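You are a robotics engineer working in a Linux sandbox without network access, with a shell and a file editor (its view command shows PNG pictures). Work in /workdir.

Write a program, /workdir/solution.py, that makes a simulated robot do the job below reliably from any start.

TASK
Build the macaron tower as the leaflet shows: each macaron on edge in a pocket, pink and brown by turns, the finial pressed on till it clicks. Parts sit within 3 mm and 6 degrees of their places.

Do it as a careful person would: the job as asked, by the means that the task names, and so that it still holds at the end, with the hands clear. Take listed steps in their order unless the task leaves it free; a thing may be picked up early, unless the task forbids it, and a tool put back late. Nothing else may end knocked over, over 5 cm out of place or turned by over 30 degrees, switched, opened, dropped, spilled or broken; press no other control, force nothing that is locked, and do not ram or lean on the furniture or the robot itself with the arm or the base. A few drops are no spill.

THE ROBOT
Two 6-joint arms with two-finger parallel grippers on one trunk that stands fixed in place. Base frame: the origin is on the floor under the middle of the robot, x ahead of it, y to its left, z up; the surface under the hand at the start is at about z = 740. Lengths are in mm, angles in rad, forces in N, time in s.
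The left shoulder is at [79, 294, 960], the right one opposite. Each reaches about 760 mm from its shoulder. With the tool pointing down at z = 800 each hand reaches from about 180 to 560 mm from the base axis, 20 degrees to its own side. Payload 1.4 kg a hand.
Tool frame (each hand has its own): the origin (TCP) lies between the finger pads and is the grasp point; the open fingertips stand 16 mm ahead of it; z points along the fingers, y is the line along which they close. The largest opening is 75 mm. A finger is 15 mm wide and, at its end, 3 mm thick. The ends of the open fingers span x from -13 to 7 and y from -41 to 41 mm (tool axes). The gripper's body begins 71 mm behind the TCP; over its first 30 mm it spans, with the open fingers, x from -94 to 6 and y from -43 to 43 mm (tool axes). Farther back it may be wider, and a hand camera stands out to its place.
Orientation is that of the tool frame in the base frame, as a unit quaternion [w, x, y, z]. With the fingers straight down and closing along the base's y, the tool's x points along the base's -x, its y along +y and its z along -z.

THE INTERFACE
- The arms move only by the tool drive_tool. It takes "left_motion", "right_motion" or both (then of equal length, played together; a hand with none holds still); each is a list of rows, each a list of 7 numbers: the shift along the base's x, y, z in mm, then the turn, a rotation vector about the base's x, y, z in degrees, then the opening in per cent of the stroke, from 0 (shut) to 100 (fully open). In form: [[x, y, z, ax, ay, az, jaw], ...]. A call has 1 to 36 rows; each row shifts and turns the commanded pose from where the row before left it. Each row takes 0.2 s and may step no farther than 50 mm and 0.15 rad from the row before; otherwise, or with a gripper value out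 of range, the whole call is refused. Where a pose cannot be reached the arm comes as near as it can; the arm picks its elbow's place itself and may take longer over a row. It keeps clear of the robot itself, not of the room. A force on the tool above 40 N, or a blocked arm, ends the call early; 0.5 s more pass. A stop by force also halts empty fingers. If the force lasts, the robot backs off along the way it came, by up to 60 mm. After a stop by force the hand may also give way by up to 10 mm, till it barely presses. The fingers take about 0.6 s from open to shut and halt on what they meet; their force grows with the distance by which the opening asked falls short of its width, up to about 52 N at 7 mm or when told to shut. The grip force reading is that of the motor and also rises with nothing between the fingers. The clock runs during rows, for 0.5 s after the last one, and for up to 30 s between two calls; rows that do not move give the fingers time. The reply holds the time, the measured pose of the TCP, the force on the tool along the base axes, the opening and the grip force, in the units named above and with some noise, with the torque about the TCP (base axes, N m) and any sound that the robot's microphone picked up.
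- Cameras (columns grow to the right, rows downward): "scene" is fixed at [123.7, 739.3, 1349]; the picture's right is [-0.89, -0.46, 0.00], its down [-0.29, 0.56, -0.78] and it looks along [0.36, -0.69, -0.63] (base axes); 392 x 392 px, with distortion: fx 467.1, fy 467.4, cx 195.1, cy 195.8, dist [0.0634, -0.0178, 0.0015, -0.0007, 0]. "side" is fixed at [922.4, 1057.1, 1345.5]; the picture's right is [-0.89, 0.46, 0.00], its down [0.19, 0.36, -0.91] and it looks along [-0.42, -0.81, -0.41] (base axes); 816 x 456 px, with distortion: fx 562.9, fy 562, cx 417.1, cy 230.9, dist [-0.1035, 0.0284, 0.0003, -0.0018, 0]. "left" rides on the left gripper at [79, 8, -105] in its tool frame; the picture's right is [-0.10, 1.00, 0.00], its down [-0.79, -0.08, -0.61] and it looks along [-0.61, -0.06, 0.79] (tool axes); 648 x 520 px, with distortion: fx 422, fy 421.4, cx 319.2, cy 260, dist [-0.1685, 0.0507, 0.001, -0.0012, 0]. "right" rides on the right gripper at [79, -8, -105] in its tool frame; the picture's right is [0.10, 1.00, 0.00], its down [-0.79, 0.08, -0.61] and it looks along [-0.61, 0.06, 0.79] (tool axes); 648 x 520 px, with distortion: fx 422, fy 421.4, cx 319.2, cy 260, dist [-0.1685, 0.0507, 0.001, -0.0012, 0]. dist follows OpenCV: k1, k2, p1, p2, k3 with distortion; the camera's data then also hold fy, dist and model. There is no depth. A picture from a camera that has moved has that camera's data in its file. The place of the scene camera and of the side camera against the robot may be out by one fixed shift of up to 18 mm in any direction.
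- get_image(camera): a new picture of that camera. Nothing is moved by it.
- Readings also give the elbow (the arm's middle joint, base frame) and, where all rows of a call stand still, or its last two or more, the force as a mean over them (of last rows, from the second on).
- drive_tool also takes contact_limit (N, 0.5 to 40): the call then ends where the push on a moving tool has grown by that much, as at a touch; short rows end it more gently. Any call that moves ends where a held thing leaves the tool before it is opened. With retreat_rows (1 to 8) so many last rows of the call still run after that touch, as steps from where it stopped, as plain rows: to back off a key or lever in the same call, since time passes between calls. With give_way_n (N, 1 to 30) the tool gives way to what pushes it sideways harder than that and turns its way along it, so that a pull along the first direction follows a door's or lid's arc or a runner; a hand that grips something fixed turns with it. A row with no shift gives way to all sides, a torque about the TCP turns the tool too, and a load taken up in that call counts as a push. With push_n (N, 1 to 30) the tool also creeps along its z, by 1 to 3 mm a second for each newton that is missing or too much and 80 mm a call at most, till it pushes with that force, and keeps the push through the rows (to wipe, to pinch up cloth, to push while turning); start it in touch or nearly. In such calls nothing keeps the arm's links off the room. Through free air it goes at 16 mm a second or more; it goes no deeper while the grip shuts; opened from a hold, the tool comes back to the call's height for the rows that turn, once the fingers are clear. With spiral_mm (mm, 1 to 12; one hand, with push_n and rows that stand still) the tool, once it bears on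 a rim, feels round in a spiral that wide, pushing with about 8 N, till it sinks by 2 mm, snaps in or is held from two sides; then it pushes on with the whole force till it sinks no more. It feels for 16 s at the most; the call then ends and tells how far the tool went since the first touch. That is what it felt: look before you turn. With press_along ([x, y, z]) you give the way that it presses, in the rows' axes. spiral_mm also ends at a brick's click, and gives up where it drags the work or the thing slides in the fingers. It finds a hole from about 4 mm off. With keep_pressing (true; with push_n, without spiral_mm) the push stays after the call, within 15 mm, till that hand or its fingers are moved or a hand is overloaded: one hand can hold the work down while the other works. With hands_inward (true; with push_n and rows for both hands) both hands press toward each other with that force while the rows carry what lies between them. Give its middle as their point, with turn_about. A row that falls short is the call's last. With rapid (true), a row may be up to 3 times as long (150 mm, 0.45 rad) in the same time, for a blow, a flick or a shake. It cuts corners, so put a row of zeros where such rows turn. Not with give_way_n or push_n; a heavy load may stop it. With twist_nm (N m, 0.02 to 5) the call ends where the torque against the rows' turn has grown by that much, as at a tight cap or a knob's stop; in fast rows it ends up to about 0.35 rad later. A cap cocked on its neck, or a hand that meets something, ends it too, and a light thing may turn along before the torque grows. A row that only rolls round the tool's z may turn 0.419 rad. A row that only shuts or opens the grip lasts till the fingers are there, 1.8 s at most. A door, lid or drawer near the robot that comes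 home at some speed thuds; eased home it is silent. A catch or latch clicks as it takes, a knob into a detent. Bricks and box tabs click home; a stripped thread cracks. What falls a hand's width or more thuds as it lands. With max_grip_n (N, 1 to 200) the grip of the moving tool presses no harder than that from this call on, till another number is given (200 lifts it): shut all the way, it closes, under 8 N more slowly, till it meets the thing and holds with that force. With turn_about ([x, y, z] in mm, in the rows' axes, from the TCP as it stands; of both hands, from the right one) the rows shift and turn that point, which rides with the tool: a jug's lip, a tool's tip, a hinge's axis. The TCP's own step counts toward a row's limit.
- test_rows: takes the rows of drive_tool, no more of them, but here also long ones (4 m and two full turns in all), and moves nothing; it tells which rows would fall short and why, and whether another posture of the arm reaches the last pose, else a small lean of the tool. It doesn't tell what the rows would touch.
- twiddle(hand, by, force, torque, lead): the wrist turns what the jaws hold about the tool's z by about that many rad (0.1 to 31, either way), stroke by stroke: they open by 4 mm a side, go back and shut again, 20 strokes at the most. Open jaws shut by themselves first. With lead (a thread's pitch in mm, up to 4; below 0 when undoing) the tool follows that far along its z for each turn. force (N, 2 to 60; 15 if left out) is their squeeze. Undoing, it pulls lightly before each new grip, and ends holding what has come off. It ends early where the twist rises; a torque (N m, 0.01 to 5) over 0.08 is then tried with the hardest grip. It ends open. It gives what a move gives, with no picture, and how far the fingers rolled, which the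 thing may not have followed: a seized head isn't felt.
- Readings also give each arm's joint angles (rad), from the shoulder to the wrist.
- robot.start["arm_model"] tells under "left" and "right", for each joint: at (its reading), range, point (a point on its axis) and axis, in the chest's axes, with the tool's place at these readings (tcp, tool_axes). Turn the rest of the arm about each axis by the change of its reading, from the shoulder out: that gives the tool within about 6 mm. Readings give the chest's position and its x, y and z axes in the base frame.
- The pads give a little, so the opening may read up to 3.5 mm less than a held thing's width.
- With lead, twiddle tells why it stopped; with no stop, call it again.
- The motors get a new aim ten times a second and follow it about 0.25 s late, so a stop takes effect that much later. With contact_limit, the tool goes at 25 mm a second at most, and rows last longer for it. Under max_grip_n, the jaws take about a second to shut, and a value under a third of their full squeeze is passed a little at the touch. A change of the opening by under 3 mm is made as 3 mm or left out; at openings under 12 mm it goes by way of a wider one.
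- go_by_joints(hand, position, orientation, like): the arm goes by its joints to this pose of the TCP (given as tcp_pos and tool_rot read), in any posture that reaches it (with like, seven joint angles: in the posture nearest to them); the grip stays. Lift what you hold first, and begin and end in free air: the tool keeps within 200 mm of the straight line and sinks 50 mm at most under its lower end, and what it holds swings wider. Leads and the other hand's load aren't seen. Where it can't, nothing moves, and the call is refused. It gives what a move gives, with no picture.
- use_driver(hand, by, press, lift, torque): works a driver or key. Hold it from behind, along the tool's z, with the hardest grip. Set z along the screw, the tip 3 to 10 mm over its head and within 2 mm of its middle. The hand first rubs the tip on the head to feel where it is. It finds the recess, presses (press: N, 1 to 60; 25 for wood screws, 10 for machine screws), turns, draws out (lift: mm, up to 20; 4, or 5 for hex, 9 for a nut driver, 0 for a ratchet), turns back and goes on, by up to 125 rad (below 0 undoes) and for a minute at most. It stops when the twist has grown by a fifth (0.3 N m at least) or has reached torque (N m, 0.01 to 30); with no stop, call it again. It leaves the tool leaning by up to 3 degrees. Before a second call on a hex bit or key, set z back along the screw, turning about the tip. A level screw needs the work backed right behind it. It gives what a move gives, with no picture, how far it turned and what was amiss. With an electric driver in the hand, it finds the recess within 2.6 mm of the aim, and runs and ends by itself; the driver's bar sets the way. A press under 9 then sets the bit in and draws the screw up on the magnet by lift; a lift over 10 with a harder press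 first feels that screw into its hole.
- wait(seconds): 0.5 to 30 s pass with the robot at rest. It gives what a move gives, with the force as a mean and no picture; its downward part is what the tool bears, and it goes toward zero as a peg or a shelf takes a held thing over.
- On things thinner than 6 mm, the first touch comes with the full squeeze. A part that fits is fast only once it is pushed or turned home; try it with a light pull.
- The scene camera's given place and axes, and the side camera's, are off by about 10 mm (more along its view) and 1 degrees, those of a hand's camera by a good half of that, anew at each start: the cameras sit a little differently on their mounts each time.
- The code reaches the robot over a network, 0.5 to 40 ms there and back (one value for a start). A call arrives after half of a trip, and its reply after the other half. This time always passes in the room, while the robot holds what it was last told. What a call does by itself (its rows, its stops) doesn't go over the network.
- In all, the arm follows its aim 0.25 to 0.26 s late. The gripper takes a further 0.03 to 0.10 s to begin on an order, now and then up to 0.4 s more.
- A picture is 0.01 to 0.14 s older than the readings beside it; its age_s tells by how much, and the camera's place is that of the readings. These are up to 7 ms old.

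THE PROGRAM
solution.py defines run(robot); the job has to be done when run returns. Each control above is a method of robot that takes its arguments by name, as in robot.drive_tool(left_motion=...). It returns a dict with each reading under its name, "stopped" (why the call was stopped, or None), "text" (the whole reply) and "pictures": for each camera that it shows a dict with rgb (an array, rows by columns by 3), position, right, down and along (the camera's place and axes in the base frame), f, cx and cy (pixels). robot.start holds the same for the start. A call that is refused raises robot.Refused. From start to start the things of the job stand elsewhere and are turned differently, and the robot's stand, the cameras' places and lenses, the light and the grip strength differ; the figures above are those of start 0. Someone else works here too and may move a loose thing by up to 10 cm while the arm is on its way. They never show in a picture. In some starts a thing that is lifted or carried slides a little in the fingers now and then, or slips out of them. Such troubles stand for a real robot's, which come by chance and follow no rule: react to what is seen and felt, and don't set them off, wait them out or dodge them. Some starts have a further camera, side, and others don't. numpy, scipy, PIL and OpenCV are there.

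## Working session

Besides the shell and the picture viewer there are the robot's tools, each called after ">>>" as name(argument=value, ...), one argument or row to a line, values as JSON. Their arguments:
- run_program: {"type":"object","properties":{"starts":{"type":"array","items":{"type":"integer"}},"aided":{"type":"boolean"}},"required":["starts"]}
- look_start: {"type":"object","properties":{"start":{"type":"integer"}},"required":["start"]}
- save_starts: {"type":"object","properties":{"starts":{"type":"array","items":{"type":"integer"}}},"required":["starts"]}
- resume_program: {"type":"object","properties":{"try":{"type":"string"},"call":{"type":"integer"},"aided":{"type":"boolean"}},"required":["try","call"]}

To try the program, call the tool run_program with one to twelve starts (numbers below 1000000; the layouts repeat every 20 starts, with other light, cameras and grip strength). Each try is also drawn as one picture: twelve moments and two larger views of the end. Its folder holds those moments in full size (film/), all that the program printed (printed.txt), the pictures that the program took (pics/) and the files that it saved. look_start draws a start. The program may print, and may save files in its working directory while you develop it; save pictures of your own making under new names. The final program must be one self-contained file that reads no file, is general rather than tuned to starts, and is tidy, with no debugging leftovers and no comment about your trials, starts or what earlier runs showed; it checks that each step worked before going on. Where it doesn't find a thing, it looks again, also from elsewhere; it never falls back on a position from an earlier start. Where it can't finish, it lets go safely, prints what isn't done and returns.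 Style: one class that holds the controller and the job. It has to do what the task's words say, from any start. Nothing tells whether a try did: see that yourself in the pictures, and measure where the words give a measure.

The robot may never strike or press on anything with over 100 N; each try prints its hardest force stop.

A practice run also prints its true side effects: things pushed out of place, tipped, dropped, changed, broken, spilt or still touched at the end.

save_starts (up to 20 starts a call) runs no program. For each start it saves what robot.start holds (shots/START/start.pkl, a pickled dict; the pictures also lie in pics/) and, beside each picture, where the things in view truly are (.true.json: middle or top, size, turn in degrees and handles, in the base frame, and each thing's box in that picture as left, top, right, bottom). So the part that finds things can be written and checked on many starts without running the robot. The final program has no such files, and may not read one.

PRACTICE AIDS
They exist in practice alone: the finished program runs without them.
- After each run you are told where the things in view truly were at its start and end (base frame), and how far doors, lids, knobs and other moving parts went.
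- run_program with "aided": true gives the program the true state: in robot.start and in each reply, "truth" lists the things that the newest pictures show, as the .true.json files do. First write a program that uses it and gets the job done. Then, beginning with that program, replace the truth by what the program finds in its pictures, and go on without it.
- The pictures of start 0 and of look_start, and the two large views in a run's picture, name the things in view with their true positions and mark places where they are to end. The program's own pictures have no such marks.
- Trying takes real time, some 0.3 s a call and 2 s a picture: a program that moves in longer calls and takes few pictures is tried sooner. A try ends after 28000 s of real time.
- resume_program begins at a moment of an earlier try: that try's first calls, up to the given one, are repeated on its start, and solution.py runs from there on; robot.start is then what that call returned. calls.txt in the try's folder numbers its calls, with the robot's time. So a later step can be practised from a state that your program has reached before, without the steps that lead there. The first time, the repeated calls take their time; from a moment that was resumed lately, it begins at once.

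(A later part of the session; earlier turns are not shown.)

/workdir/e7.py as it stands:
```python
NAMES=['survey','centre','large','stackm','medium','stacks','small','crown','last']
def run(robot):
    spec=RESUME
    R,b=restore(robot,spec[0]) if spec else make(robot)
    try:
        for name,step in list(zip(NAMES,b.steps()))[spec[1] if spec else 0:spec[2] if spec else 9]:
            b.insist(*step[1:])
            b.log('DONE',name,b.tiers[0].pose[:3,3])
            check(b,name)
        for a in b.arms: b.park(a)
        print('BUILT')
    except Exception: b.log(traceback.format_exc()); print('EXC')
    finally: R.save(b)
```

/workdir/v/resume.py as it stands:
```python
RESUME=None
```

```bash
cd /workdir && ls && wc -l src/* && cat go.sh fin.sh
```

```text
an5.py
an6.py
core.py
dbg.py
dev.py
dr.sh
e10.py
e11.py
e12.py
e5.py
e6.py
e7.py
e8.py
e9.py
ed.py
fin.sh
fit2.py
fit4.py
go.sh
kin.py
lay.py
lg.sh
lib0.py
m.py
mk.sh
off.py
old
pics
pl.py
r.sh
replay.py
rows.py
runs
sh.py
shots
sm.sh
solution.py
src
start0
t1.py
t10.py
t11.py
t12.py
t13.py
t14.py
t15.py
t16.py
t17.py
t18.py
t19.py
t2.py
t20.py
t21.py
t22.py
t23.py
t24.py
t25.py
t26.py
t27.py
t28.py
t29.py
t3.py
t30.py
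t31.py
t32.py
t33.py
t4.py
t40.py
t41.py
t42.py
t43.py
t44.py
t45.py
t46.py
t47.py
t48.py
t49.py
t5.py
t50.py
t51.py
t52.py
t53.py
t54.py
t55.py
t56.py
t6.py
t60.py
t61.py
t62.py
t63.py
t64.py
t65.py
t66.py
t67.py
t68.py
t69.py
t7.py
t70.py
t71.py
t72.py
t73.py
t74.py
t75.py
t76.py
t77.py
t78.py
t79.py
t8.py
t80.py
t81.py
t82.py
t83.py
t84.py
t9.py
v
vis0.py
  137 src/00_head.py
   56 src/10_const.py
   92 src/20_arm.py
  127 src/30_move.py
  272 src/40_see.py
   36 src/45_outline.py
  254 src/50_find.py
  156 src/60_calib.py
  156 src/70_plan.py
  114 src/75_handle.py
  248 src/80_job.py
    4 src/90_run.py
 1652 total
#!/bin/bash
# usage: go.sh ['RUN/ck.pkl',from,to]
cd /workdir; echo "RESUME=${1:-None}" > v/resume.py; ./mk.sh dev.py v/resume.py e7.py
#!/bin/bash
# builds the final solution.py (no logging)
cd /workdir; cat src/*.py | grep -v '^ *self\.log(\|^ *check(self' > solution.py
python3 -c "import ast;ast.parse(open('solution.py').read())"; grep -n "\.log(\"\|check(\|pickle\|open(" solution.py; wc -l solution.py
```

```bash
cd /workdir && cat src/80_job* src/90_run*
```

```text
    # ---------------------------------------------------------------- the job

    def seat(self, tier, pocket):
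        """The pose of a macaron in this pocket."""
        return tier.pose @ frame(pocket * tier.pitch * Z) @ lying((tier.ring, 0, self.RADIUS), 0)

    def settle(self, macaron, tier, view=None):
        """Counts a macaron to the tower if it stands in a pocket for its colour, for all that a picture can tell."""
        pocket = self.pocket_of(macaron, tier)
        seat, place = self.seat(tier, pocket), macaron.pose[:3, 3]
        self.log("RESULT", (inv(seat) @ macaron.pose)[:3, 3] * [-1, 1, 1], (inv(seat) @ macaron.pose)[:2, 2] / DEG) if view else 0
        if view and -12 < place[2] - seat[2, 3] < 6:
            place = self.point_at(view, self.project(view, place), seat[2, 3])
        offset, upright = apply(inv(seat), place), abs(seat[:3, 2] @ macaron.pose[:3, 2]) > np.cos(11 * DEG)
        sits = macaron.colour == tier.colours[pocket % len(tier.colours)] and upright and norm(offset) < 7
        self.tower = [member for member in self.tower if member is not macaron] + [macaron] * bool(sits)
        if sits:
            macaron.pose = seat @ shift(np.clip(offset, -self.PLAY, self.PLAY))
        return sits

    @staticmethod
    def pocket_of(macaron, tier):
        return round(heading(apply(inv(tier.pose), macaron.pose[:3, 3])) / tier.pitch) % tier.pockets

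    def centre(self, tier):
        """Slides the large tier over the table to where both arms can work on it."""
        if self.home is not None and norm(tier.pose[:3, 3] - self.home) < 25:
            return True
        here, macarons = tier.pose[:3, 3], [part.pose[0, 3] for part in self.parts if part.colour != "gold"]
        others = [other for other in self.things if other not in self.tower]
        spots = self.free_spots(tier, tier.rim + 8)
        spots = spots[spots[:, 0] > max(315, min(macarons) + 55)]
        strain = np.maximum(norm(spots - self.left.base, axis=1) - 25, norm(spots - self.right.base, axis=1))
        for spot in spots[np.argsort(strain)][:40]:
            if norm((spot - here)[:2]) < 25:
                break
            room = self.distance(np.linspace((*here[:2], self.table + 2), spot + 2 * Z, 30), others)
            way = room.min() > min(tier.rim + 4, room[0] - 1) and self.plan(*self.ends([tier], frame(tier.pose[:3, :3], spot + tier.base * Z)))
            if way:
                self.take(way)
                self.follow(way.arm, self.straight(way.arm, self.hand_at(way.arm), way.put.hand), pace=14)
                self.let_go(way.arm, 10)
                view = self.look(way.arm)
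                if not self.respot(tier, view):
                    self.lose(tier)
                return False
        self.home = here.copy()
        return True

    def fill(self, tier):
        """Stands a macaron in one of the tier's empty pockets; true once all are seen to be filled."""
        if tier is self.tiers[0] and not self.centre(tier):
            return False
        for part in self.parts:
            if part.colour in tier.colours and part not in self.tower:
                self.settle(part, tier)
        empty = set(range(tier.pockets)) - {self.pocket_of(rider, tier) for rider in self.riders(tier)}
        if not empty:
            return self.inspect(tier)
        pocket, macarons = self.choose(tier, empty)
        way = self.route(macarons, self.seat(tier, pocket))
        if way:
            self.stand(way, tier)
        return False

    def choose(self, tier, pockets):
        """The next pocket, and the macarons that may go there: the easiest for one that has fallen, else the hardest."""
        def cost(choice, otherwise=99):
            way = self.plan(*self.ends(choice[1], self.seat(tier, choice[0])))
            return way.cost if way else otherwise

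        choices = [(k, self.loose(tier.colours[k % len(tier.colours)])) for k in pockets]
        singles = [(k, [part]) for k, parts in choices for part in parts]
        strays = [(k, [part]) for k, (part,) in singles if self.distance(part.pose[:3, 3], [tier]) < 25]
        easiest = min(strays or [(k, [part]) for k, (part,) in singles if abs(part.pose[2, 2]) > 0.2], key=cost, default=None)
        return easiest if strays or easiest and cost(easiest) < 16 else max(choices, key=lambda choice: cost(choice, -1))

    def full(self, tier):
        """Whether a tier still has all its macarons; if not, goes on filling it."""
        return len(self.riders(tier)) == tier.pockets or self.fill(tier)

    def loose(self, colour):
        """The parts of this colour that aren't on the tower yet; that there is none is an error."""
        parts = [part for part in self.of_colour(colour) if part not in self.tower]
        if not parts:
            self.lose(self.make_part(colour, (self.of_colour(colour) or self.tiers)[-1].pose))
            raise RuntimeError(f"a {self.missing[-1].name} is missing")
        return parts

    def stand(self, way, tier):
        """Lowers a macaron into its pocket, and checks that it stands there."""
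        arm, macaron = way.arm, way.thing
        self.carry(way)
        self.approach(arm, self.steer(way, tier), (26, 17, 14))
        self.approach(arm, self.steer(way, tier, first=False), (10, 6, 3, 0.5))
        self.let_go(arm)
        view = self.look(arm)
        self.refit(tier, view)
        if not self.examine(macaron, tier, view):
            self.lose(macaron)
        if macaron not in self.tower:
            raise RuntimeError(f"the {macaron.name} doesn't stand in its pocket")

    def examine(self, macaron, tier, view):
        """Finds whether a macaron stands in its pocket or has tipped to either side; false if the picture doesn't tell."""
        seat, hiders = self.seat(tier, self.pocket_of(macaron, tier)), self.hiders(macaron, view)
        fits = [self.fit_outline(macaron, view, seat @ frame(tip * Y, 8 * tip * Z), np.repeat([4, 0.1], 3), 6, hiders)
                for tip in (0, 0.85, -0.85)]
        best = max(fits, key=lambda fit: fit.good * fit.support * fit.share ** 2)
        self.log("examine", macaron.name, [(int(fit.support), round(float(fit.share), 2)) for fit in fits])
        told = best.good and best.support > 45 and best.share > (0.72 if best is fits[0] else 0.85)
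        if told:
            macaron.pose = best.pose
            self.settle(macaron, tier, view)
        return told

    def inspect(self, tier):
        """Looks the tier over from above, till each macaron was seen well; true if none has left its pocket."""
        unseen, last = self.riders(tier), self.way.arm
        for arm, roll in ((last, 0), (last, 1.3), (last, -1.3), (self.other(last), 0)):
            view = unseen and self.watch(arm, tier, 250, roll, -0.3)
            if view:
                self.confirm(tier, view)
                unseen = [macaron for macaron in unseen if not self.examine(macaron, tier, view)]
                for macaron in list(unseen):
                    share = self.filled(macaron, view)
                    if share is not None and share < 0.2:
                        self.lose(macaron)
                        unseen.remove(macaron)
        return len(self.riders(tier)) == tier.pockets

    def push(self, arm, goal, force, step=np.zeros(6)):
        """Presses straight down with this force while making a step; tells how far above the goal the hand stays."""
        self.drive(arm, [step / 2] * 2 + [np.zeros(6)] * 2, push_n=force, press_along=[0, 0, -1])
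        self.log("pressed", force, gap(goal, self.hand_at(arm)) * np.repeat([1, 1 / DEG], 3), self.reply[arm.name + "_wrist_force"], arm.width)
        return self.hand_at(arm)[2, 3] - goal[2, 3]

    def put_on_peg(self, way, tier=None):
        """Lowers what the hand holds onto a peg; where it only stands on the peg's top, tries again a little aside."""
        arm, self.clicked = way.arm, False
        for far, turn in [(0, 0), (0, 0), *itertools.product((2.7, 4.5), (0, 3, 1, 4, 2, 5))]:
            goal = shift(apply(frame(turn * np.pi / 3 * Z), far * X)) @ self.steer(way, tier, first=False)
            self.approach(arm, goal, (20, 16, 13, 11))
            if self.push(arm, goal, self.FEEL) < 7 or self.clicked:
                return goal
            self.push(arm, goal, 1)
            self.approach(arm, goal, (19, 25))
        raise RuntimeError(f"the {way.thing.name} doesn't go onto the peg")

    def click_home(self, arm, goal):
        """Pushes harder and harder, against the way the hand gives; where the finial jams, eases off and tries from aside."""
        outward, mend = frame(self.azimuth(arm, goal[:3, 3]) * Z), np.array([0.7, 0.7, 0, 0.7, 0.7, 0])
        for aside in (0 * X, -4 * X, 7 * X, 5 * Y, -5 * Y, -8 * X):
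            aim = shift(apply(outward, aside) - goal[:3, 2] * [10, 10, 0]) @ goal
            for force in (self.PRESS / 2, self.PRESS):
                if not self.clicked:
                    self.push(arm, goal, force, gap(self.hand_at(arm), aim) * mend)
            self.push(arm, goal, 1, gap(self.hand_at(arm), goal) * mend)
            if self.clicked:
                return
        raise RuntimeError("the finial didn't click")

    def stack(self, tier):
        """Sets a tier on the peg of the one below, which is looked at past the held tier's rim; true once it sits."""
        below = self.tiers[self.tiers.index(tier) - 1]
        goal = below.pose @ shift(0, 0, self.COLUMN_TOP + tier.base)
        offset = inv(goal) @ tier.pose
        turn = min((heading(pose[:, 0]) for pose in offset @ spins(tier.pitch)), key=lambda yaw: abs(wrap(yaw, np.pi / 2)))
        self.log("STACKED", offset[:3, 3], offset[:2, 2] / DEG, wrap(turn, tier.notch) / DEG)
        if norm(offset[:3, 3] * [1, 1, 1.5]) < 10 and norm(offset[:2, 2]) < 4 * DEG and abs(wrap(turn, tier.notch)) < 5 * DEG:
            tier.pose = goal @ frame(turn * Z)
            self.tower.append(tier)
            return True
        way = self.full(below) and self.route([tier], goal, self.FEEL)
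        if not way:
            return False
        arm, hover = way.arm, shift(self.HOVER * Z)

        def room(aside):
            q = self.readings_for(arm, hover @ way.put.hand @ shift(aside * Y))
            return min(self.slack(arm, q) * 200, self.clearance(arm, [q], self.hand_points(arm, way.grasp.width), [tier])[0])

        self.carry(way, max((below.rim + 10, -below.rim - 10), key=room))
        goal = self.steer(way, below)
        self.follow(arm, self.straight(arm, self.hand_at(arm), hover @ goal), pace=20)
        check(self, "over" + tier.name[0])
        self.approach(arm, goal, (32, 26))
        self.push(arm, self.put_on_peg(way), 1)
        self.let_go(arm, 9)
        tier.pose = way.goal @ frame(heading((inv(way.goal) @ tier.pose)[:, 0]) * Z)
        self.confirm(tier, self.look(arm))
        return False

    def crown(self, tier):
        """Presses the finial onto the top tier's peg; true once it has clicked home."""
        way = self.full(tier) and self.route(self.loose("gold"), tier.pose @ shift(0, 0, self.COLUMN_TOP + self.FINIAL / 2), self.PRESS)
        if not way:
            return False
        self.carry(way)
        self.drive(way.arm, [np.zeros(6)] * 3, max_grip_n=200)
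        self.approach(way.arm, self.steer(way, tier), (30, 24))
        check(self, "overf")
        self.click_home(way.arm, self.put_on_peg(way, tier))
        self.let_go(way.arm, 7)
        self.tower.append(way.thing)
        return True

    def insist(self, step, *arguments):
        """Repeats a step till it is done, recovering from what goes wrong on the way and shunning the postures of it."""
        troubles = 0
        for _ in range(60):
            try:
                troubles += 3 * self.recover()
                if step(*arguments):
                    return
            except (RuntimeError, self.robot.Refused) as trouble:
                self.log("TROUBLE", trouble)
                troubles += 1
                if troubles > 9:
                    raise
                if self.way:
                    self.shunned += [(self.way.arm, hold.postures[0]) for hold in (self.way.take, self.way.put)]
        raise RuntimeError("the step never came to an end")

    def steps(self):
        """The job in the leaflet's order: what each step is called, its method and what that works on."""
        large, medium, small = self.tiers
        return [("finding the parts", self.survey), ("placing the large tier", self.centre, large),
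                ("the pink and brown macarons", self.fill, large), ("the medium tier", self.stack, medium),
                ("the green macarons", self.fill, medium), ("the small tier", self.stack, small),
                ("the yellow macarons", self.fill, small), ("the finial", self.crown, small),
                ("the last look", self.fill, small)]

    def build(self):
        """Does the job as far as it can be done, and leaves both hands empty and raised."""
        steps = self.steps()
        try:
            while steps:
                self.insist(*steps[0][1:])
                steps.pop(0)
            print("The tower is built.")
        except (RuntimeError, ValueError, self.robot.Refused) as trouble:
            print(f"Stopped because {trouble}. Not done: {', '.join(step[0] for step in steps)}.")
        for arm, action in itertools.product(self.arms, (self.empty_hand, self.park)):
            try:
                action(arm)
            except (RuntimeError, ValueError, self.robot.Refused) as trouble:
                print(f"The {arm.name} hand may not be clear: {trouble}.")


def run(robot):
    TowerBuilder(robot).build()
```

```bash
cd /workdir && cat src/00_head.py src/10_const.py src/20_arm.py src/30_move.py
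```

```text
"""Builds the macaron tower of the leaflet with two soft arms and their hand cameras.

Lengths are in mm, angles in rad and poses are 4 x 4 matrices. Every part is a body of
revolution about its own z axis. The joint readings only bring a hand near its work: each
grasp and each placing is steered by fitting the known shapes to that hand's pictures.
"""
import itertools
from copy import copy
from types import SimpleNamespace

import cv2
import numpy as np
from numpy.linalg import inv, norm
from scipy.optimize import least_squares

X, Y, Z = np.eye(3)
DEG = np.pi / 180


def record(**fields):
    """A bundle of fields that equals only itself."""
    return SimpleNamespace(identity=object(), **fields)


def frame(turn=(0, 0, 0), place=(0, 0, 0)):
    """A pose from a rotation vector (or matrix) and a position."""
    pose = np.eye(4)
    turn = np.asarray(turn, float)
    pose[:3, :3] = turn if turn.ndim == 2 else cv2.Rodrigues(turn)[0]
    pose[:3, 3] = place
    return pose


def shift(*place):
    return frame(place=np.ravel(place))


def gap(a, b):
    """Shift and turn, along the outer axes, that lead from pose a to pose b."""
    return np.r_[b[:3, 3] - a[:3, 3], cv2.Rodrigues(b[:3, :3] @ a[:3, :3].T)[0].ravel()]


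def moved(pose, step):
    """The pose after such a shift and turn."""
    return frame(frame(step[3:])[:3, :3] @ pose[:3, :3], pose[:3, 3] + step[:3])


def apply(pose, points):
    return np.asarray(points, float) @ pose[:3, :3].T + pose[:3, 3]


def unit(v):
    return v / (norm(v, axis=-1, keepdims=True) + 1e-12)


def heading(v):
    return np.arctan2(v[1], v[0])


def wrap(angle, period=2 * np.pi):
    return (angle + period / 2) % period - period / 2


def pointing(place, yaw=0.0, lean=0.0, roll=0.0):
    """Tool pose with the fingers down and tipped by lean toward yaw; unrolled, its camera trails behind."""
    return shift(place) @ frame(yaw * Z) @ frame((np.pi - lean) * Y) @ frame(-roll * Z)


def lying(place, yaw):
    """Pose of a body whose axis is level and points along yaw."""
    return shift(place) @ frame(yaw * Z) @ frame(np.pi / 2 * Y)


def levelled(pose):
    """The same body, spun about its axis so that its y axis is level."""
    return pose @ frame(np.arctan2(-pose[2, 1], -pose[2, 0]) * Z)


def spins(notch):
    """All turns about z by multiples of this angle."""
    return np.array([frame(a * Z) for a in np.arange(0, 2 * np.pi - 0.01, notch)])


def spun_like(pose, like, notch):
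    """The upright pose, spun by the multiple of notch that brings it nearest to like."""
    turn = heading(like[:, 0]) - heading(pose[:, 0])
    return pose @ frame((turn - wrap(turn, notch)) * Z)


def aligned(pose, goal):
    """The body at the goal's place and along the goal's axis, either way round, turned as little as can be."""
    axis = goal[:3, 2] * np.sign(goal[:3, 2] @ pose[:3, 2])
    normal = np.cross(pose[:3, 2], axis)
    return moved(pose, np.r_[goal[:3, 3] - pose[:3, 3], unit(normal) * np.arctan2(norm(normal), pose[:3, 2] @ axis)])


def blur(image, sigma):
    return cv2.GaussianBlur(image, (0, 0), sigma)


def sample(image, pixels):
    """Image values between the pixels."""
    at = np.clip(pixels, -9, 9999).astype(np.float32).reshape(-1, pixels.shape[-2], 2)
    values = cv2.remap(image, at, None, cv2.INTER_LINEAR, borderMode=cv2.BORDER_REPLICATE)
    return values.reshape(pixels.shape[:-1] + image.shape[2:])


def solid(*profile):
    """A convex body of revolution from its (radius, height) corners, listed upward."""
    corners = np.array([(0, profile[0][1]), *profile, (0, profile[-1][1])], float)
    sides = np.diff(corners, axis=0)
    normals = unit(sides @ [[0, -1], [1, 0]])
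    ring = np.exp(2j * np.pi * np.arange(48) / 48)
    skin = np.array([(r * at.real, r * at.imag, z) for r, z in profile for at in ring])
    return record(normals=normals, offsets=(normals * corners[:-1]).sum(1), skin=skin,
                           size=norm(corners, axis=1).max())


def post(radius, low, high):
    return solid((radius, low), (radius, high))


def ball(radius, height):
    return solid(*[(radius * np.cos(a), height + radius * np.sin(a)) for a in np.linspace(-1.45, 1.45, 13)])


def fixture(name, place, *bodies):
    """Something that is only in the way."""
    return record(name=name, colour=None, pose=shift(place), parts=bodies, solids=bodies)


def barrier(name, edge, toward, *profiles):
    """A straight obstacle, as the side of a huge round one; each profile lists (overhang, height) corners."""
    huge = 1e6
    return fixture(name, edge - huge * toward, *[solid(*[(huge + out, z) for out, z in corners]) for corners in profiles])


class TowerBuilder:
    STROKE, HOVER = 75.0, 42.0  # the widest opening; how far over its work a hand arrives
    PARKED = np.array([0, -0.3, 1.15, 0.45, np.pi / 2, 0])  # an arm raised high above the other one's work
    LEVER = np.array([450.0, 320, 210, 150, 255, 256])  # how much a rad of each joint counts as travel

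    FEEL, PRESS = 7, 30  # the pushes in N that set a part on its peg and that click the finial home
    EASE, NOTCH = 3.0, 7.5 * DEG  # how far each finger backs off to let go; the step between the grasps that are tried
    REGRASP, HOPELESS = 2.5, 30.0  # in the planner's costs: putting a thing down on the way; a way not worth trying

    # The tiers, measured from the top of their plates. Pockets lie on a ring, the first one along x. Turned by
    # any multiple of its notch, a tier has a pocket in line with a pink one and one of each tier between.
    TIERS = {"large tier": dict(pockets=8, ring=76.0, rim=98.0, base=26.0, notch=360 * DEG, colours=("pink", "brown")),
             "medium tier": dict(pockets=6, ring=56.0, rim=77.0, base=4.0, notch=30 * DEG, colours=("green",)),
             "small tier": dict(pockets=3, ring=39.0, rim=60.0, base=4.0, notch=60 * DEG, colours=("yellow",))}
    POCKET, WALL, WALL_TOP = (12.2, 19.4), 2.5, 9.0  # inner half sizes along and across the ring's radius
    PLAY = np.array([0, 2.4, 1.0])  # of a macaron in its pocket: down, along and across
    COLUMN, COLUMN_TOP, PEG_TOP = 11.0, 52.0, 64.0
    PEG = record(parts=[solid((5.9, 52.5), (5.9, 62.6), (3.9, 64.6))])  # as its gold shows above the column
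    ROCK = 3.5 * DEG  # how far a tier tilts on its peg under an uneven load
    RADIUS, THICK, TRAY_FLOOR = 20.5, 22.0, 4.0  # of a macaron, and where it stands in its tray
    KNOB, FINIAL = 11.75, 38.2  # the radius and the length of the finial
    CROSSBAR = 166  # how far the trunk's crossbar, which overhangs the table, reaches forward
    LEAFLET = 420  # its width; it stands behind the parts and leans away
    SPACING, SIGHT = 1.2, 600  # between the points at which an outline is looked for; how far off things can be told
    COUNTS = {"pink": 4, "brown": 4, "green": 6, "yellow": 3, "gold": 1}
    HUES = {"pink": 16 * DEG, "brown": 41 * DEG, "gold": 70 * DEG, "yellow": 78 * DEG, "green": 112 * DEG}

    # A finger's cross sections: tool z, x of its far edge, thickness. Its near side is flat.
    FINGER = np.array([(16, -3.5, 1.0), (-16.8, -29.2, 6.7), (-45, -51.3, 18.2), (-60, -80, 22.5)])
    FINGER_SIDE = 6.0

    def __init__(self, robot):
        self.robot = robot
        self.reply = robot.start
        self.random = np.random.default_rng(0)
        self.table = 740.0
        self.left, self.right = self.arms = [self.make_arm(hand) for hand in ("left", "right")]
        self.tiers = [self.make_tier(name) for name in self.TIERS]
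        self.parts, self.tower, self.trays, self.missing, self.sightings = [], [], [], [], []
        chest = robot.start["chest position"][2]
        self.trunk = [barrier("crossbar", self.CROSSBAR * X, X, [(0, chest - 157), (0, chest - 87)])]
        self.trunk += [fixture("shoulder", arm.base, post(48, -46, 90)) for arm in self.arms]
        self.room, self.leaflet, self.area, self.home = [], None, None, None
        self.way, self.shunned, self.clicked = None, [], False

    @property
    def things(self):
        """All that is known to stand around."""
        known = self.tiers + self.parts + self.trays + self.trunk + self.room
        return [thing for thing in known if thing.pose is not None and thing not in (self.left.held, self.right.held)]

    @property
    def top(self):
        """The highest tier of the tower so far."""
        return [tier for tier in self.tiers if tier in self.tower][-1]

    # ---------------------------------------------------------------- arm model

    def make_arm(self, hand):
        """The arm's chain, laid out at the posture where its forearm and tool point straight ahead."""
        start = self.robot.start
        model, used = start["arm_model"][hand], [0, 1, 3, 4, 5, 6]
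        chest = np.array(start["chest position"])
        at, axes = np.array(model["at"])[used], unit(np.array(model["axis"])[used])
        points = np.array(model["point"])[used] + chest
        zero = np.array([0, 0, np.pi / 2, 0, np.pi / 2, 0])
        turned, pivots, signs = np.eye(4), [], []
        for point, axis, angle, along in zip(points, axes, zero - at, (Z, Y, Y, Y, Z, X)):
            pivots.append(apply(turned, point))
            signs.append(np.sign(turned[:3, :3] @ axis @ along))
            turned = turned @ shift(point) @ frame(axis * angle) @ shift(-point)
        pivots.append(apply(turned, np.array(model["tcp"]) + chest))
        pivots[4] = pivots[5] = np.array([pivots[4][0], pivots[4][1], pivots[5][2]])
        arm = record(name=hand, side=1 if hand == "left" else -1, base=pivots[0], zero=zero,
                              links=np.diff(pivots, axis=0) * [1, 0, 1], signs=np.array(signs),
                              limits=np.array(model["range"])[used], errors=np.zeros(16), held=None, grasp=None, origin=None,
                              jaw=self.STROKE, width=start[hand + "_width"])
        arm.q = self.solve(arm, self.read_pose(arm, start))
        arm.mount = inv(self.read_pose(arm, start)) @ self.camera_pose(start["pictures"][hand])
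        arm.eye, arm.optics = arm.mount.copy(), self.optics(start["pictures"][hand])
        return arm

    @staticmethod
    def read_pose(arm, reply):
        w, *v = reply[arm.name + "_tool_rot"]
        return frame(2 * np.arctan2(norm(v), w) * unit(np.array(v)), reply[arm.name + "_tcp_pos"])

    @staticmethod
    def camera_pose(picture):
        u, _, v = np.linalg.svd(np.array([picture["right"], picture["down"], picture["along"]]).T)
        return frame(u @ v, picture["position"])

    @staticmethod
    def chain(arm, q):
        """Tool pose, joint axes and joint places of the ideal arm at the joint angles q."""
        turn, place, axes, places = np.eye(3), arm.base, [], []
        for axis, sign, angle, link in zip((Z, Y, Y, Y, Z, X), arm.signs, q - arm.zero, arm.links):
            axes.append(turn @ axis * sign)
            places.append(place)
            turn = turn @ cv2.Rodrigues(axis * sign * angle)[0]
            place = place + turn @ link
        return frame(turn @ np.array([[0, 0, 1], [0, 1, 0], [-1, 0, 0]]), place), np.array(axes), np.array(places)

    @staticmethod
    def solve(arm, tool):
        """Joint angles of the ideal arm for a tool pose; beyond its reach the elbow is straight."""
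        turn = tool[:3, :3] @ np.array([[0, 0, -1], [0, 1, 0], [1, 0, 0]])
        wrist = tool[:3, 3] - turn @ arm.links[5] - arm.base
        yaw = heading(wrist)
        c, s = np.cos(yaw), np.sin(yaw)
        rest = np.array([[c, s, 0], [-s, c, 0], [0, 0, 1]]) @ turn
        pitch = np.arctan2(-rest[2, 0], rest[0, 0])
        offset, upper, fore, last = arm.links[:4, 0] - 1j * arm.links[:4, 2]
        span = np.hypot(*wrist[:2]) - 1j * wrist[2] - offset - last * np.exp(1j * pitch)
        bend = (abs(span) ** 2 - abs(upper) ** 2 - abs(fore) ** 2) / (2 * abs(upper) * abs(fore))
        elbow = np.arccos(min(max(bend, -1), 1)) - np.angle(fore / upper)
        shoulder = np.angle(span) - np.angle(upper + fore * np.exp(1j * elbow))
        angles = [yaw, wrap(shoulder), elbow, wrap(pitch - shoulder - elbow), np.arcsin(min(max(rest[1, 0], -1), 1)),
                  np.arctan2(-rest[1, 2], rest[1, 1])]
        return arm.zero + arm.signs * angles

    @staticmethod
    def slack(arm, q):
        """How far the joints are from their limits, and the elbow from being straight."""
        return min((q - arm.limits[:, 0]).min(), (arm.limits[:, 1] - q).min(), (q[2] - 0.55) / 2)

    def weight_torques(self, arm, q):
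        """Roughly what gravity asks of the four joints that sag, in N m, beyond a middling posture."""
        tool, axes, places = self.chain(arm, q)
        masses = np.array([1.3, 1.0, 0.5, 0.9])
        middles = np.array([places[1:3].mean(0), places[2:4].mean(0), places[4], apply(tool, (-35, 0, -100))])
        levers = [masses[first:] @ (middles[first:] - places[joint]) for first, joint in ((0, 1), (1, 2), (2, 3), (3, 4))]
        return np.array([axis[1] * lever[0] - axis[0] * lever[1] for axis, lever in zip(axes[1:], levers)]) / 102 - [8.5, 4.5, 0, 0]

    def misreading(self, arm, q, errors):
        """True minus read joint angles: an offset for each joint, and the sag under gravity."""
        return errors[:6] + np.r_[0, errors[6:10] * self.weight_torques(arm, q), 0]

    def hand_at(self, arm, q=None, errors=None):
        """Where the fingers truly are at these readings."""
        q, errors = arm.q if q is None else q, arm.errors if errors is None else errors
        return self.chain(arm, q + self.misreading(arm, q, errors))[0] @ frame(errors[13:], errors[10:13])

    def readings_for(self, arm, hand):
        """The readings at which the fingers truly are at this pose."""
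        true = self.solve(arm, hand @ inv(frame(arm.errors[13:], arm.errors[10:13])))
        return true - self.misreading(arm, true - arm.errors[:6], arm.errors)

    # ---------------------------------------------------------------- motion

    def drive(self, arm, steps, jaw=None, **options):
        """Sends the steps as rows, cut to length; a stop that no option asked for is an error."""
        arm.jaw = arm.jaw if jaw is None else float(np.clip(jaw, 0, self.STROKE))
        rows = []
        for step in np.array(steps, float):
            parts = int(max(norm(step[:3]) / 48, norm(step[3:]) / 0.145)) + 1
            rows += [[*(step[:3] / parts).tolist(), *(step[3:] / parts / DEG).tolist(), arm.jaw / self.STROKE * 100]] * parts
        for first in range(0, len(rows), 36):
            self.reply = self.robot.drive_tool(**{arm.name + "_motion": rows[first:first + 36]}, **options)
            arm.q, arm.width = self.solve(arm, self.read_pose(arm, self.reply)), self.reply[arm.name + "_width"]
            self.clicked |= any(sound in str(self.reply.get("heard")) for sound in ("snap", "click"))
            if self.reply["stopped"] and not {"contact_limit", "push_n"} & set(options):
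                raise RuntimeError(f"the {arm.name} arm was stopped: {self.reply['stopped']}")

    def follow(self, arm, path, pace=36.0, rest=2, **options):
        """Runs through these readings from where the arm is, easing in and out; pace is in mm a row."""
        path = np.array([arm.q, *path])
        lengths = np.r_[0, np.cumsum(norm(np.diff(path, axis=0) * self.LEVER, axis=1) + 1e-6)]
        count = int(lengths[-1] / pace) + 3
        speeds = np.minimum(np.minimum(np.arange(1, count + 1), np.arange(count, 0, -1)), 3)
        marks = np.r_[0, np.cumsum(speeds)] / speeds.sum() * lengths[-1]
        poses = [self.chain(arm, q)[0] for q in np.array([np.interp(marks, lengths, angles) for angles in path.T]).T]
        self.drive(arm, [gap(a, b) for a, b in zip(poses, poses[1:])] + [np.zeros(6)] * rest, **options)

    def straight(self, arm, start, goal):
        """Readings along the straight line between two poses of the hand."""
        step = gap(start, goal)
        count = int(norm(step[:3]) / 12 + norm(step[3:]) / 0.1) + 1
        return [self.readings_for(arm, moved(start, step * at / count)) for at in range(1, count + 1)]

    def raised(self, pose, height):
        """The pose that much higher; from under the crossbar the way up slants forward."""
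        return shift(height * (Z + X * np.interp(pose[0, 3] - self.CROSSBAR, (5, 25), (1, 0)))) @ pose

    def upward(self, arm, height):
        """Readings straight up from where the hand is, as far as the arm can follow."""
        hand = self.hand_at(arm)
        return list(itertools.takewhile(lambda q: self.slack(arm, q) > 0, self.straight(arm, hand, self.raised(hand, height))))

    def approach(self, arm, goal, heights, **options):
        """Brings the hand to these heights above the goal; each call also mends part of the error left so far."""
        last = self.hand_at(arm)[2, 3] - goal[2, 3]
        for height in heights:
            was, aim = (self.chain(arm, self.readings_for(arm, self.raised(goal, up)))[0] for up in (last, height))
            error = gap(self.chain(arm, arm.q)[0], was)
            if norm(error[:3]) > 25:
                raise RuntimeError(f"the {arm.name} hand is too far off its work")
            gains = np.interp(norm(error[:3]), (1, 3), (0.6, 0.95)), np.interp(norm(error[3:]), (0.01, 0.03), (0.3, 0.9))
            step = gap(was, aim) + error * np.repeat(gains, 3)
            count = 2 + int(norm(step[:3]) / 9 + norm(step[3:]) / 0.06)
            self.drive(arm, [step / count] * count + [np.zeros(6)] * (count > 2), **options)
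            last = height

    def hand_points(self, arm, width):
        """Points on the fingers, the gripper's body and the camera with its stalk."""
        body = np.mgrid[-94:7:12.5, -48:49:12, -92:-66:25].reshape(3, -1).T
        motor = [(-44 + 32 * np.cos(a), 32 * np.sin(a), z) for a in np.arange(0, 6.2, 0.52) for z in (-130, -170, -210)]
        camera = apply(arm.mount, np.mgrid[-13:14:13, -13:14:13, -38:-11:13].reshape(3, -1).T)
        stalk = np.linspace((-10, 0, -119), (80, 0, -119), 8)
        return np.vstack([self.finger_points(width, np.linspace(16, -66, 16)), body, motor, camera, stalk])

    def clearance(self, arm, postures, points, ignore=(), sunk=0.0):
        """How near these points of the hand, and the wrist, come to the table and the things in each posture."""
        clouds, around = [], 38 * np.vstack([np.eye(3), -np.eye(3)])
        for q in postures:
            _, axes, places = self.chain(arm, q + self.misreading(arm, q, arm.errors))
            clouds.append(np.vstack([apply(self.hand_at(arm, q), points), places[4] - 70 * axes[4] + around, places[3] + around]))
        clouds = np.array(clouds)
        nearest = clouds[..., 2] - self.table + sunk
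        for thing in self.things:
            if thing not in ignore:
                near = norm(clouds - thing.pose[:3, 3], axis=-1) < max(body.size for body in thing.solids) + 30
                if near.any():
                    nearest[near] = np.minimum(nearest[near], self.distance(clouds[near], [thing]))
        return nearest.min(1)

    def travel(self, arm, goal, rise=0.0, **options):
        """Goes straight up by rise and then to a pose."""
        lead = self.upward(arm, rise) if rise else []
        path = self.find_path(arm, lead[-1] if lead else arm.q, self.readings_for(arm, goal), options.get("jaw", 0))
        if path is None:
            raise RuntimeError(f"the {arm.name} arm has no free way")
        self.follow(arm, [*lead, *path[1:]], **options)

    def find_path(self, arm, begin, end, jaw=0.0):
        """Readings from one posture to another, with the arm lifted and swung at its shoulder to clear all things; or None."""
        points = self.hand_points(arm, max(arm.width, jaw))
        if arm.held:
            points = np.vstack([points] + [apply(arm.grasp, body.skin[::3]) for body in arm.held.solids])

        def spare(path):
            """The room beyond a margin that grows from both ends of the path; nearly touching counts tenfold."""
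            room = self.clearance(arm, path, points)
            gone = np.r_[0, np.cumsum(norm(np.diff(path, axis=0) * self.LEVER, axis=1))]
            margin = np.minimum(22, np.minimum(room[0] + 0.2 * gone, room[-1] + 0.2 * (gone[-1] - gone)) - 2)
            return (room - margin).min() + 10 * min(0, room.min() - min(5, room[0] - 3, room[-1] - 3))

        at = np.linspace(0, 1, 121)[:, None]
        across, arch = np.clip(1.4 * at - 0.2, 0, 1), np.minimum(1, 4 * np.minimum(at, 1 - at))
        detours, best = itertools.product(np.arange(0, 0.75, 0.07), (0, 0.2, 0.4, -0.3), (0, 0.25, -0.2, -0.4)), (-22, None)
        for lift, draw, swing in sorted(detours, key=lambda detour: np.abs(detour).sum()):
            path = begin + (end - begin) * (across if lift else at) + arch * [arm.side * swing, -lift - draw, draw, 0.6 * lift, 0, 0]
            path[1:-1] = np.clip(path[1:-1], np.minimum(arm.limits[:, 0] + 0.03, np.minimum(begin, end)),
                                 np.maximum(arm.limits[:, 1] - 0.03, np.maximum(begin, end)))
            if spare(path[::8]) > best[0] + 1:
                best = max(best, (spare(path), path), key=lambda rated: rated[0])
            if best[0] > -1:
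                break
        return best[1]

    def azimuth(self, arm, point):
        return heading(point - arm.base)

    def above(self, arm, yaw, reach, height, lean=0.0, roll=0.0):
        """A pose of the hand over the table, told from its own shoulder; yaw and roll count outward."""
        place = np.r_[arm.base[:2] + reach * np.array([np.cos(yaw), np.sin(yaw * arm.side)]), self.table + height]
        return pointing(place, yaw * arm.side, lean, roll * arm.side)

    def park(self, arm):
        if norm(arm.q - self.PARKED) > 0.3:
            self.travel(arm, self.hand_at(arm, self.PARKED), rest=0)

    def other(self, arm):
        return self.left if arm is self.right else self.right
```

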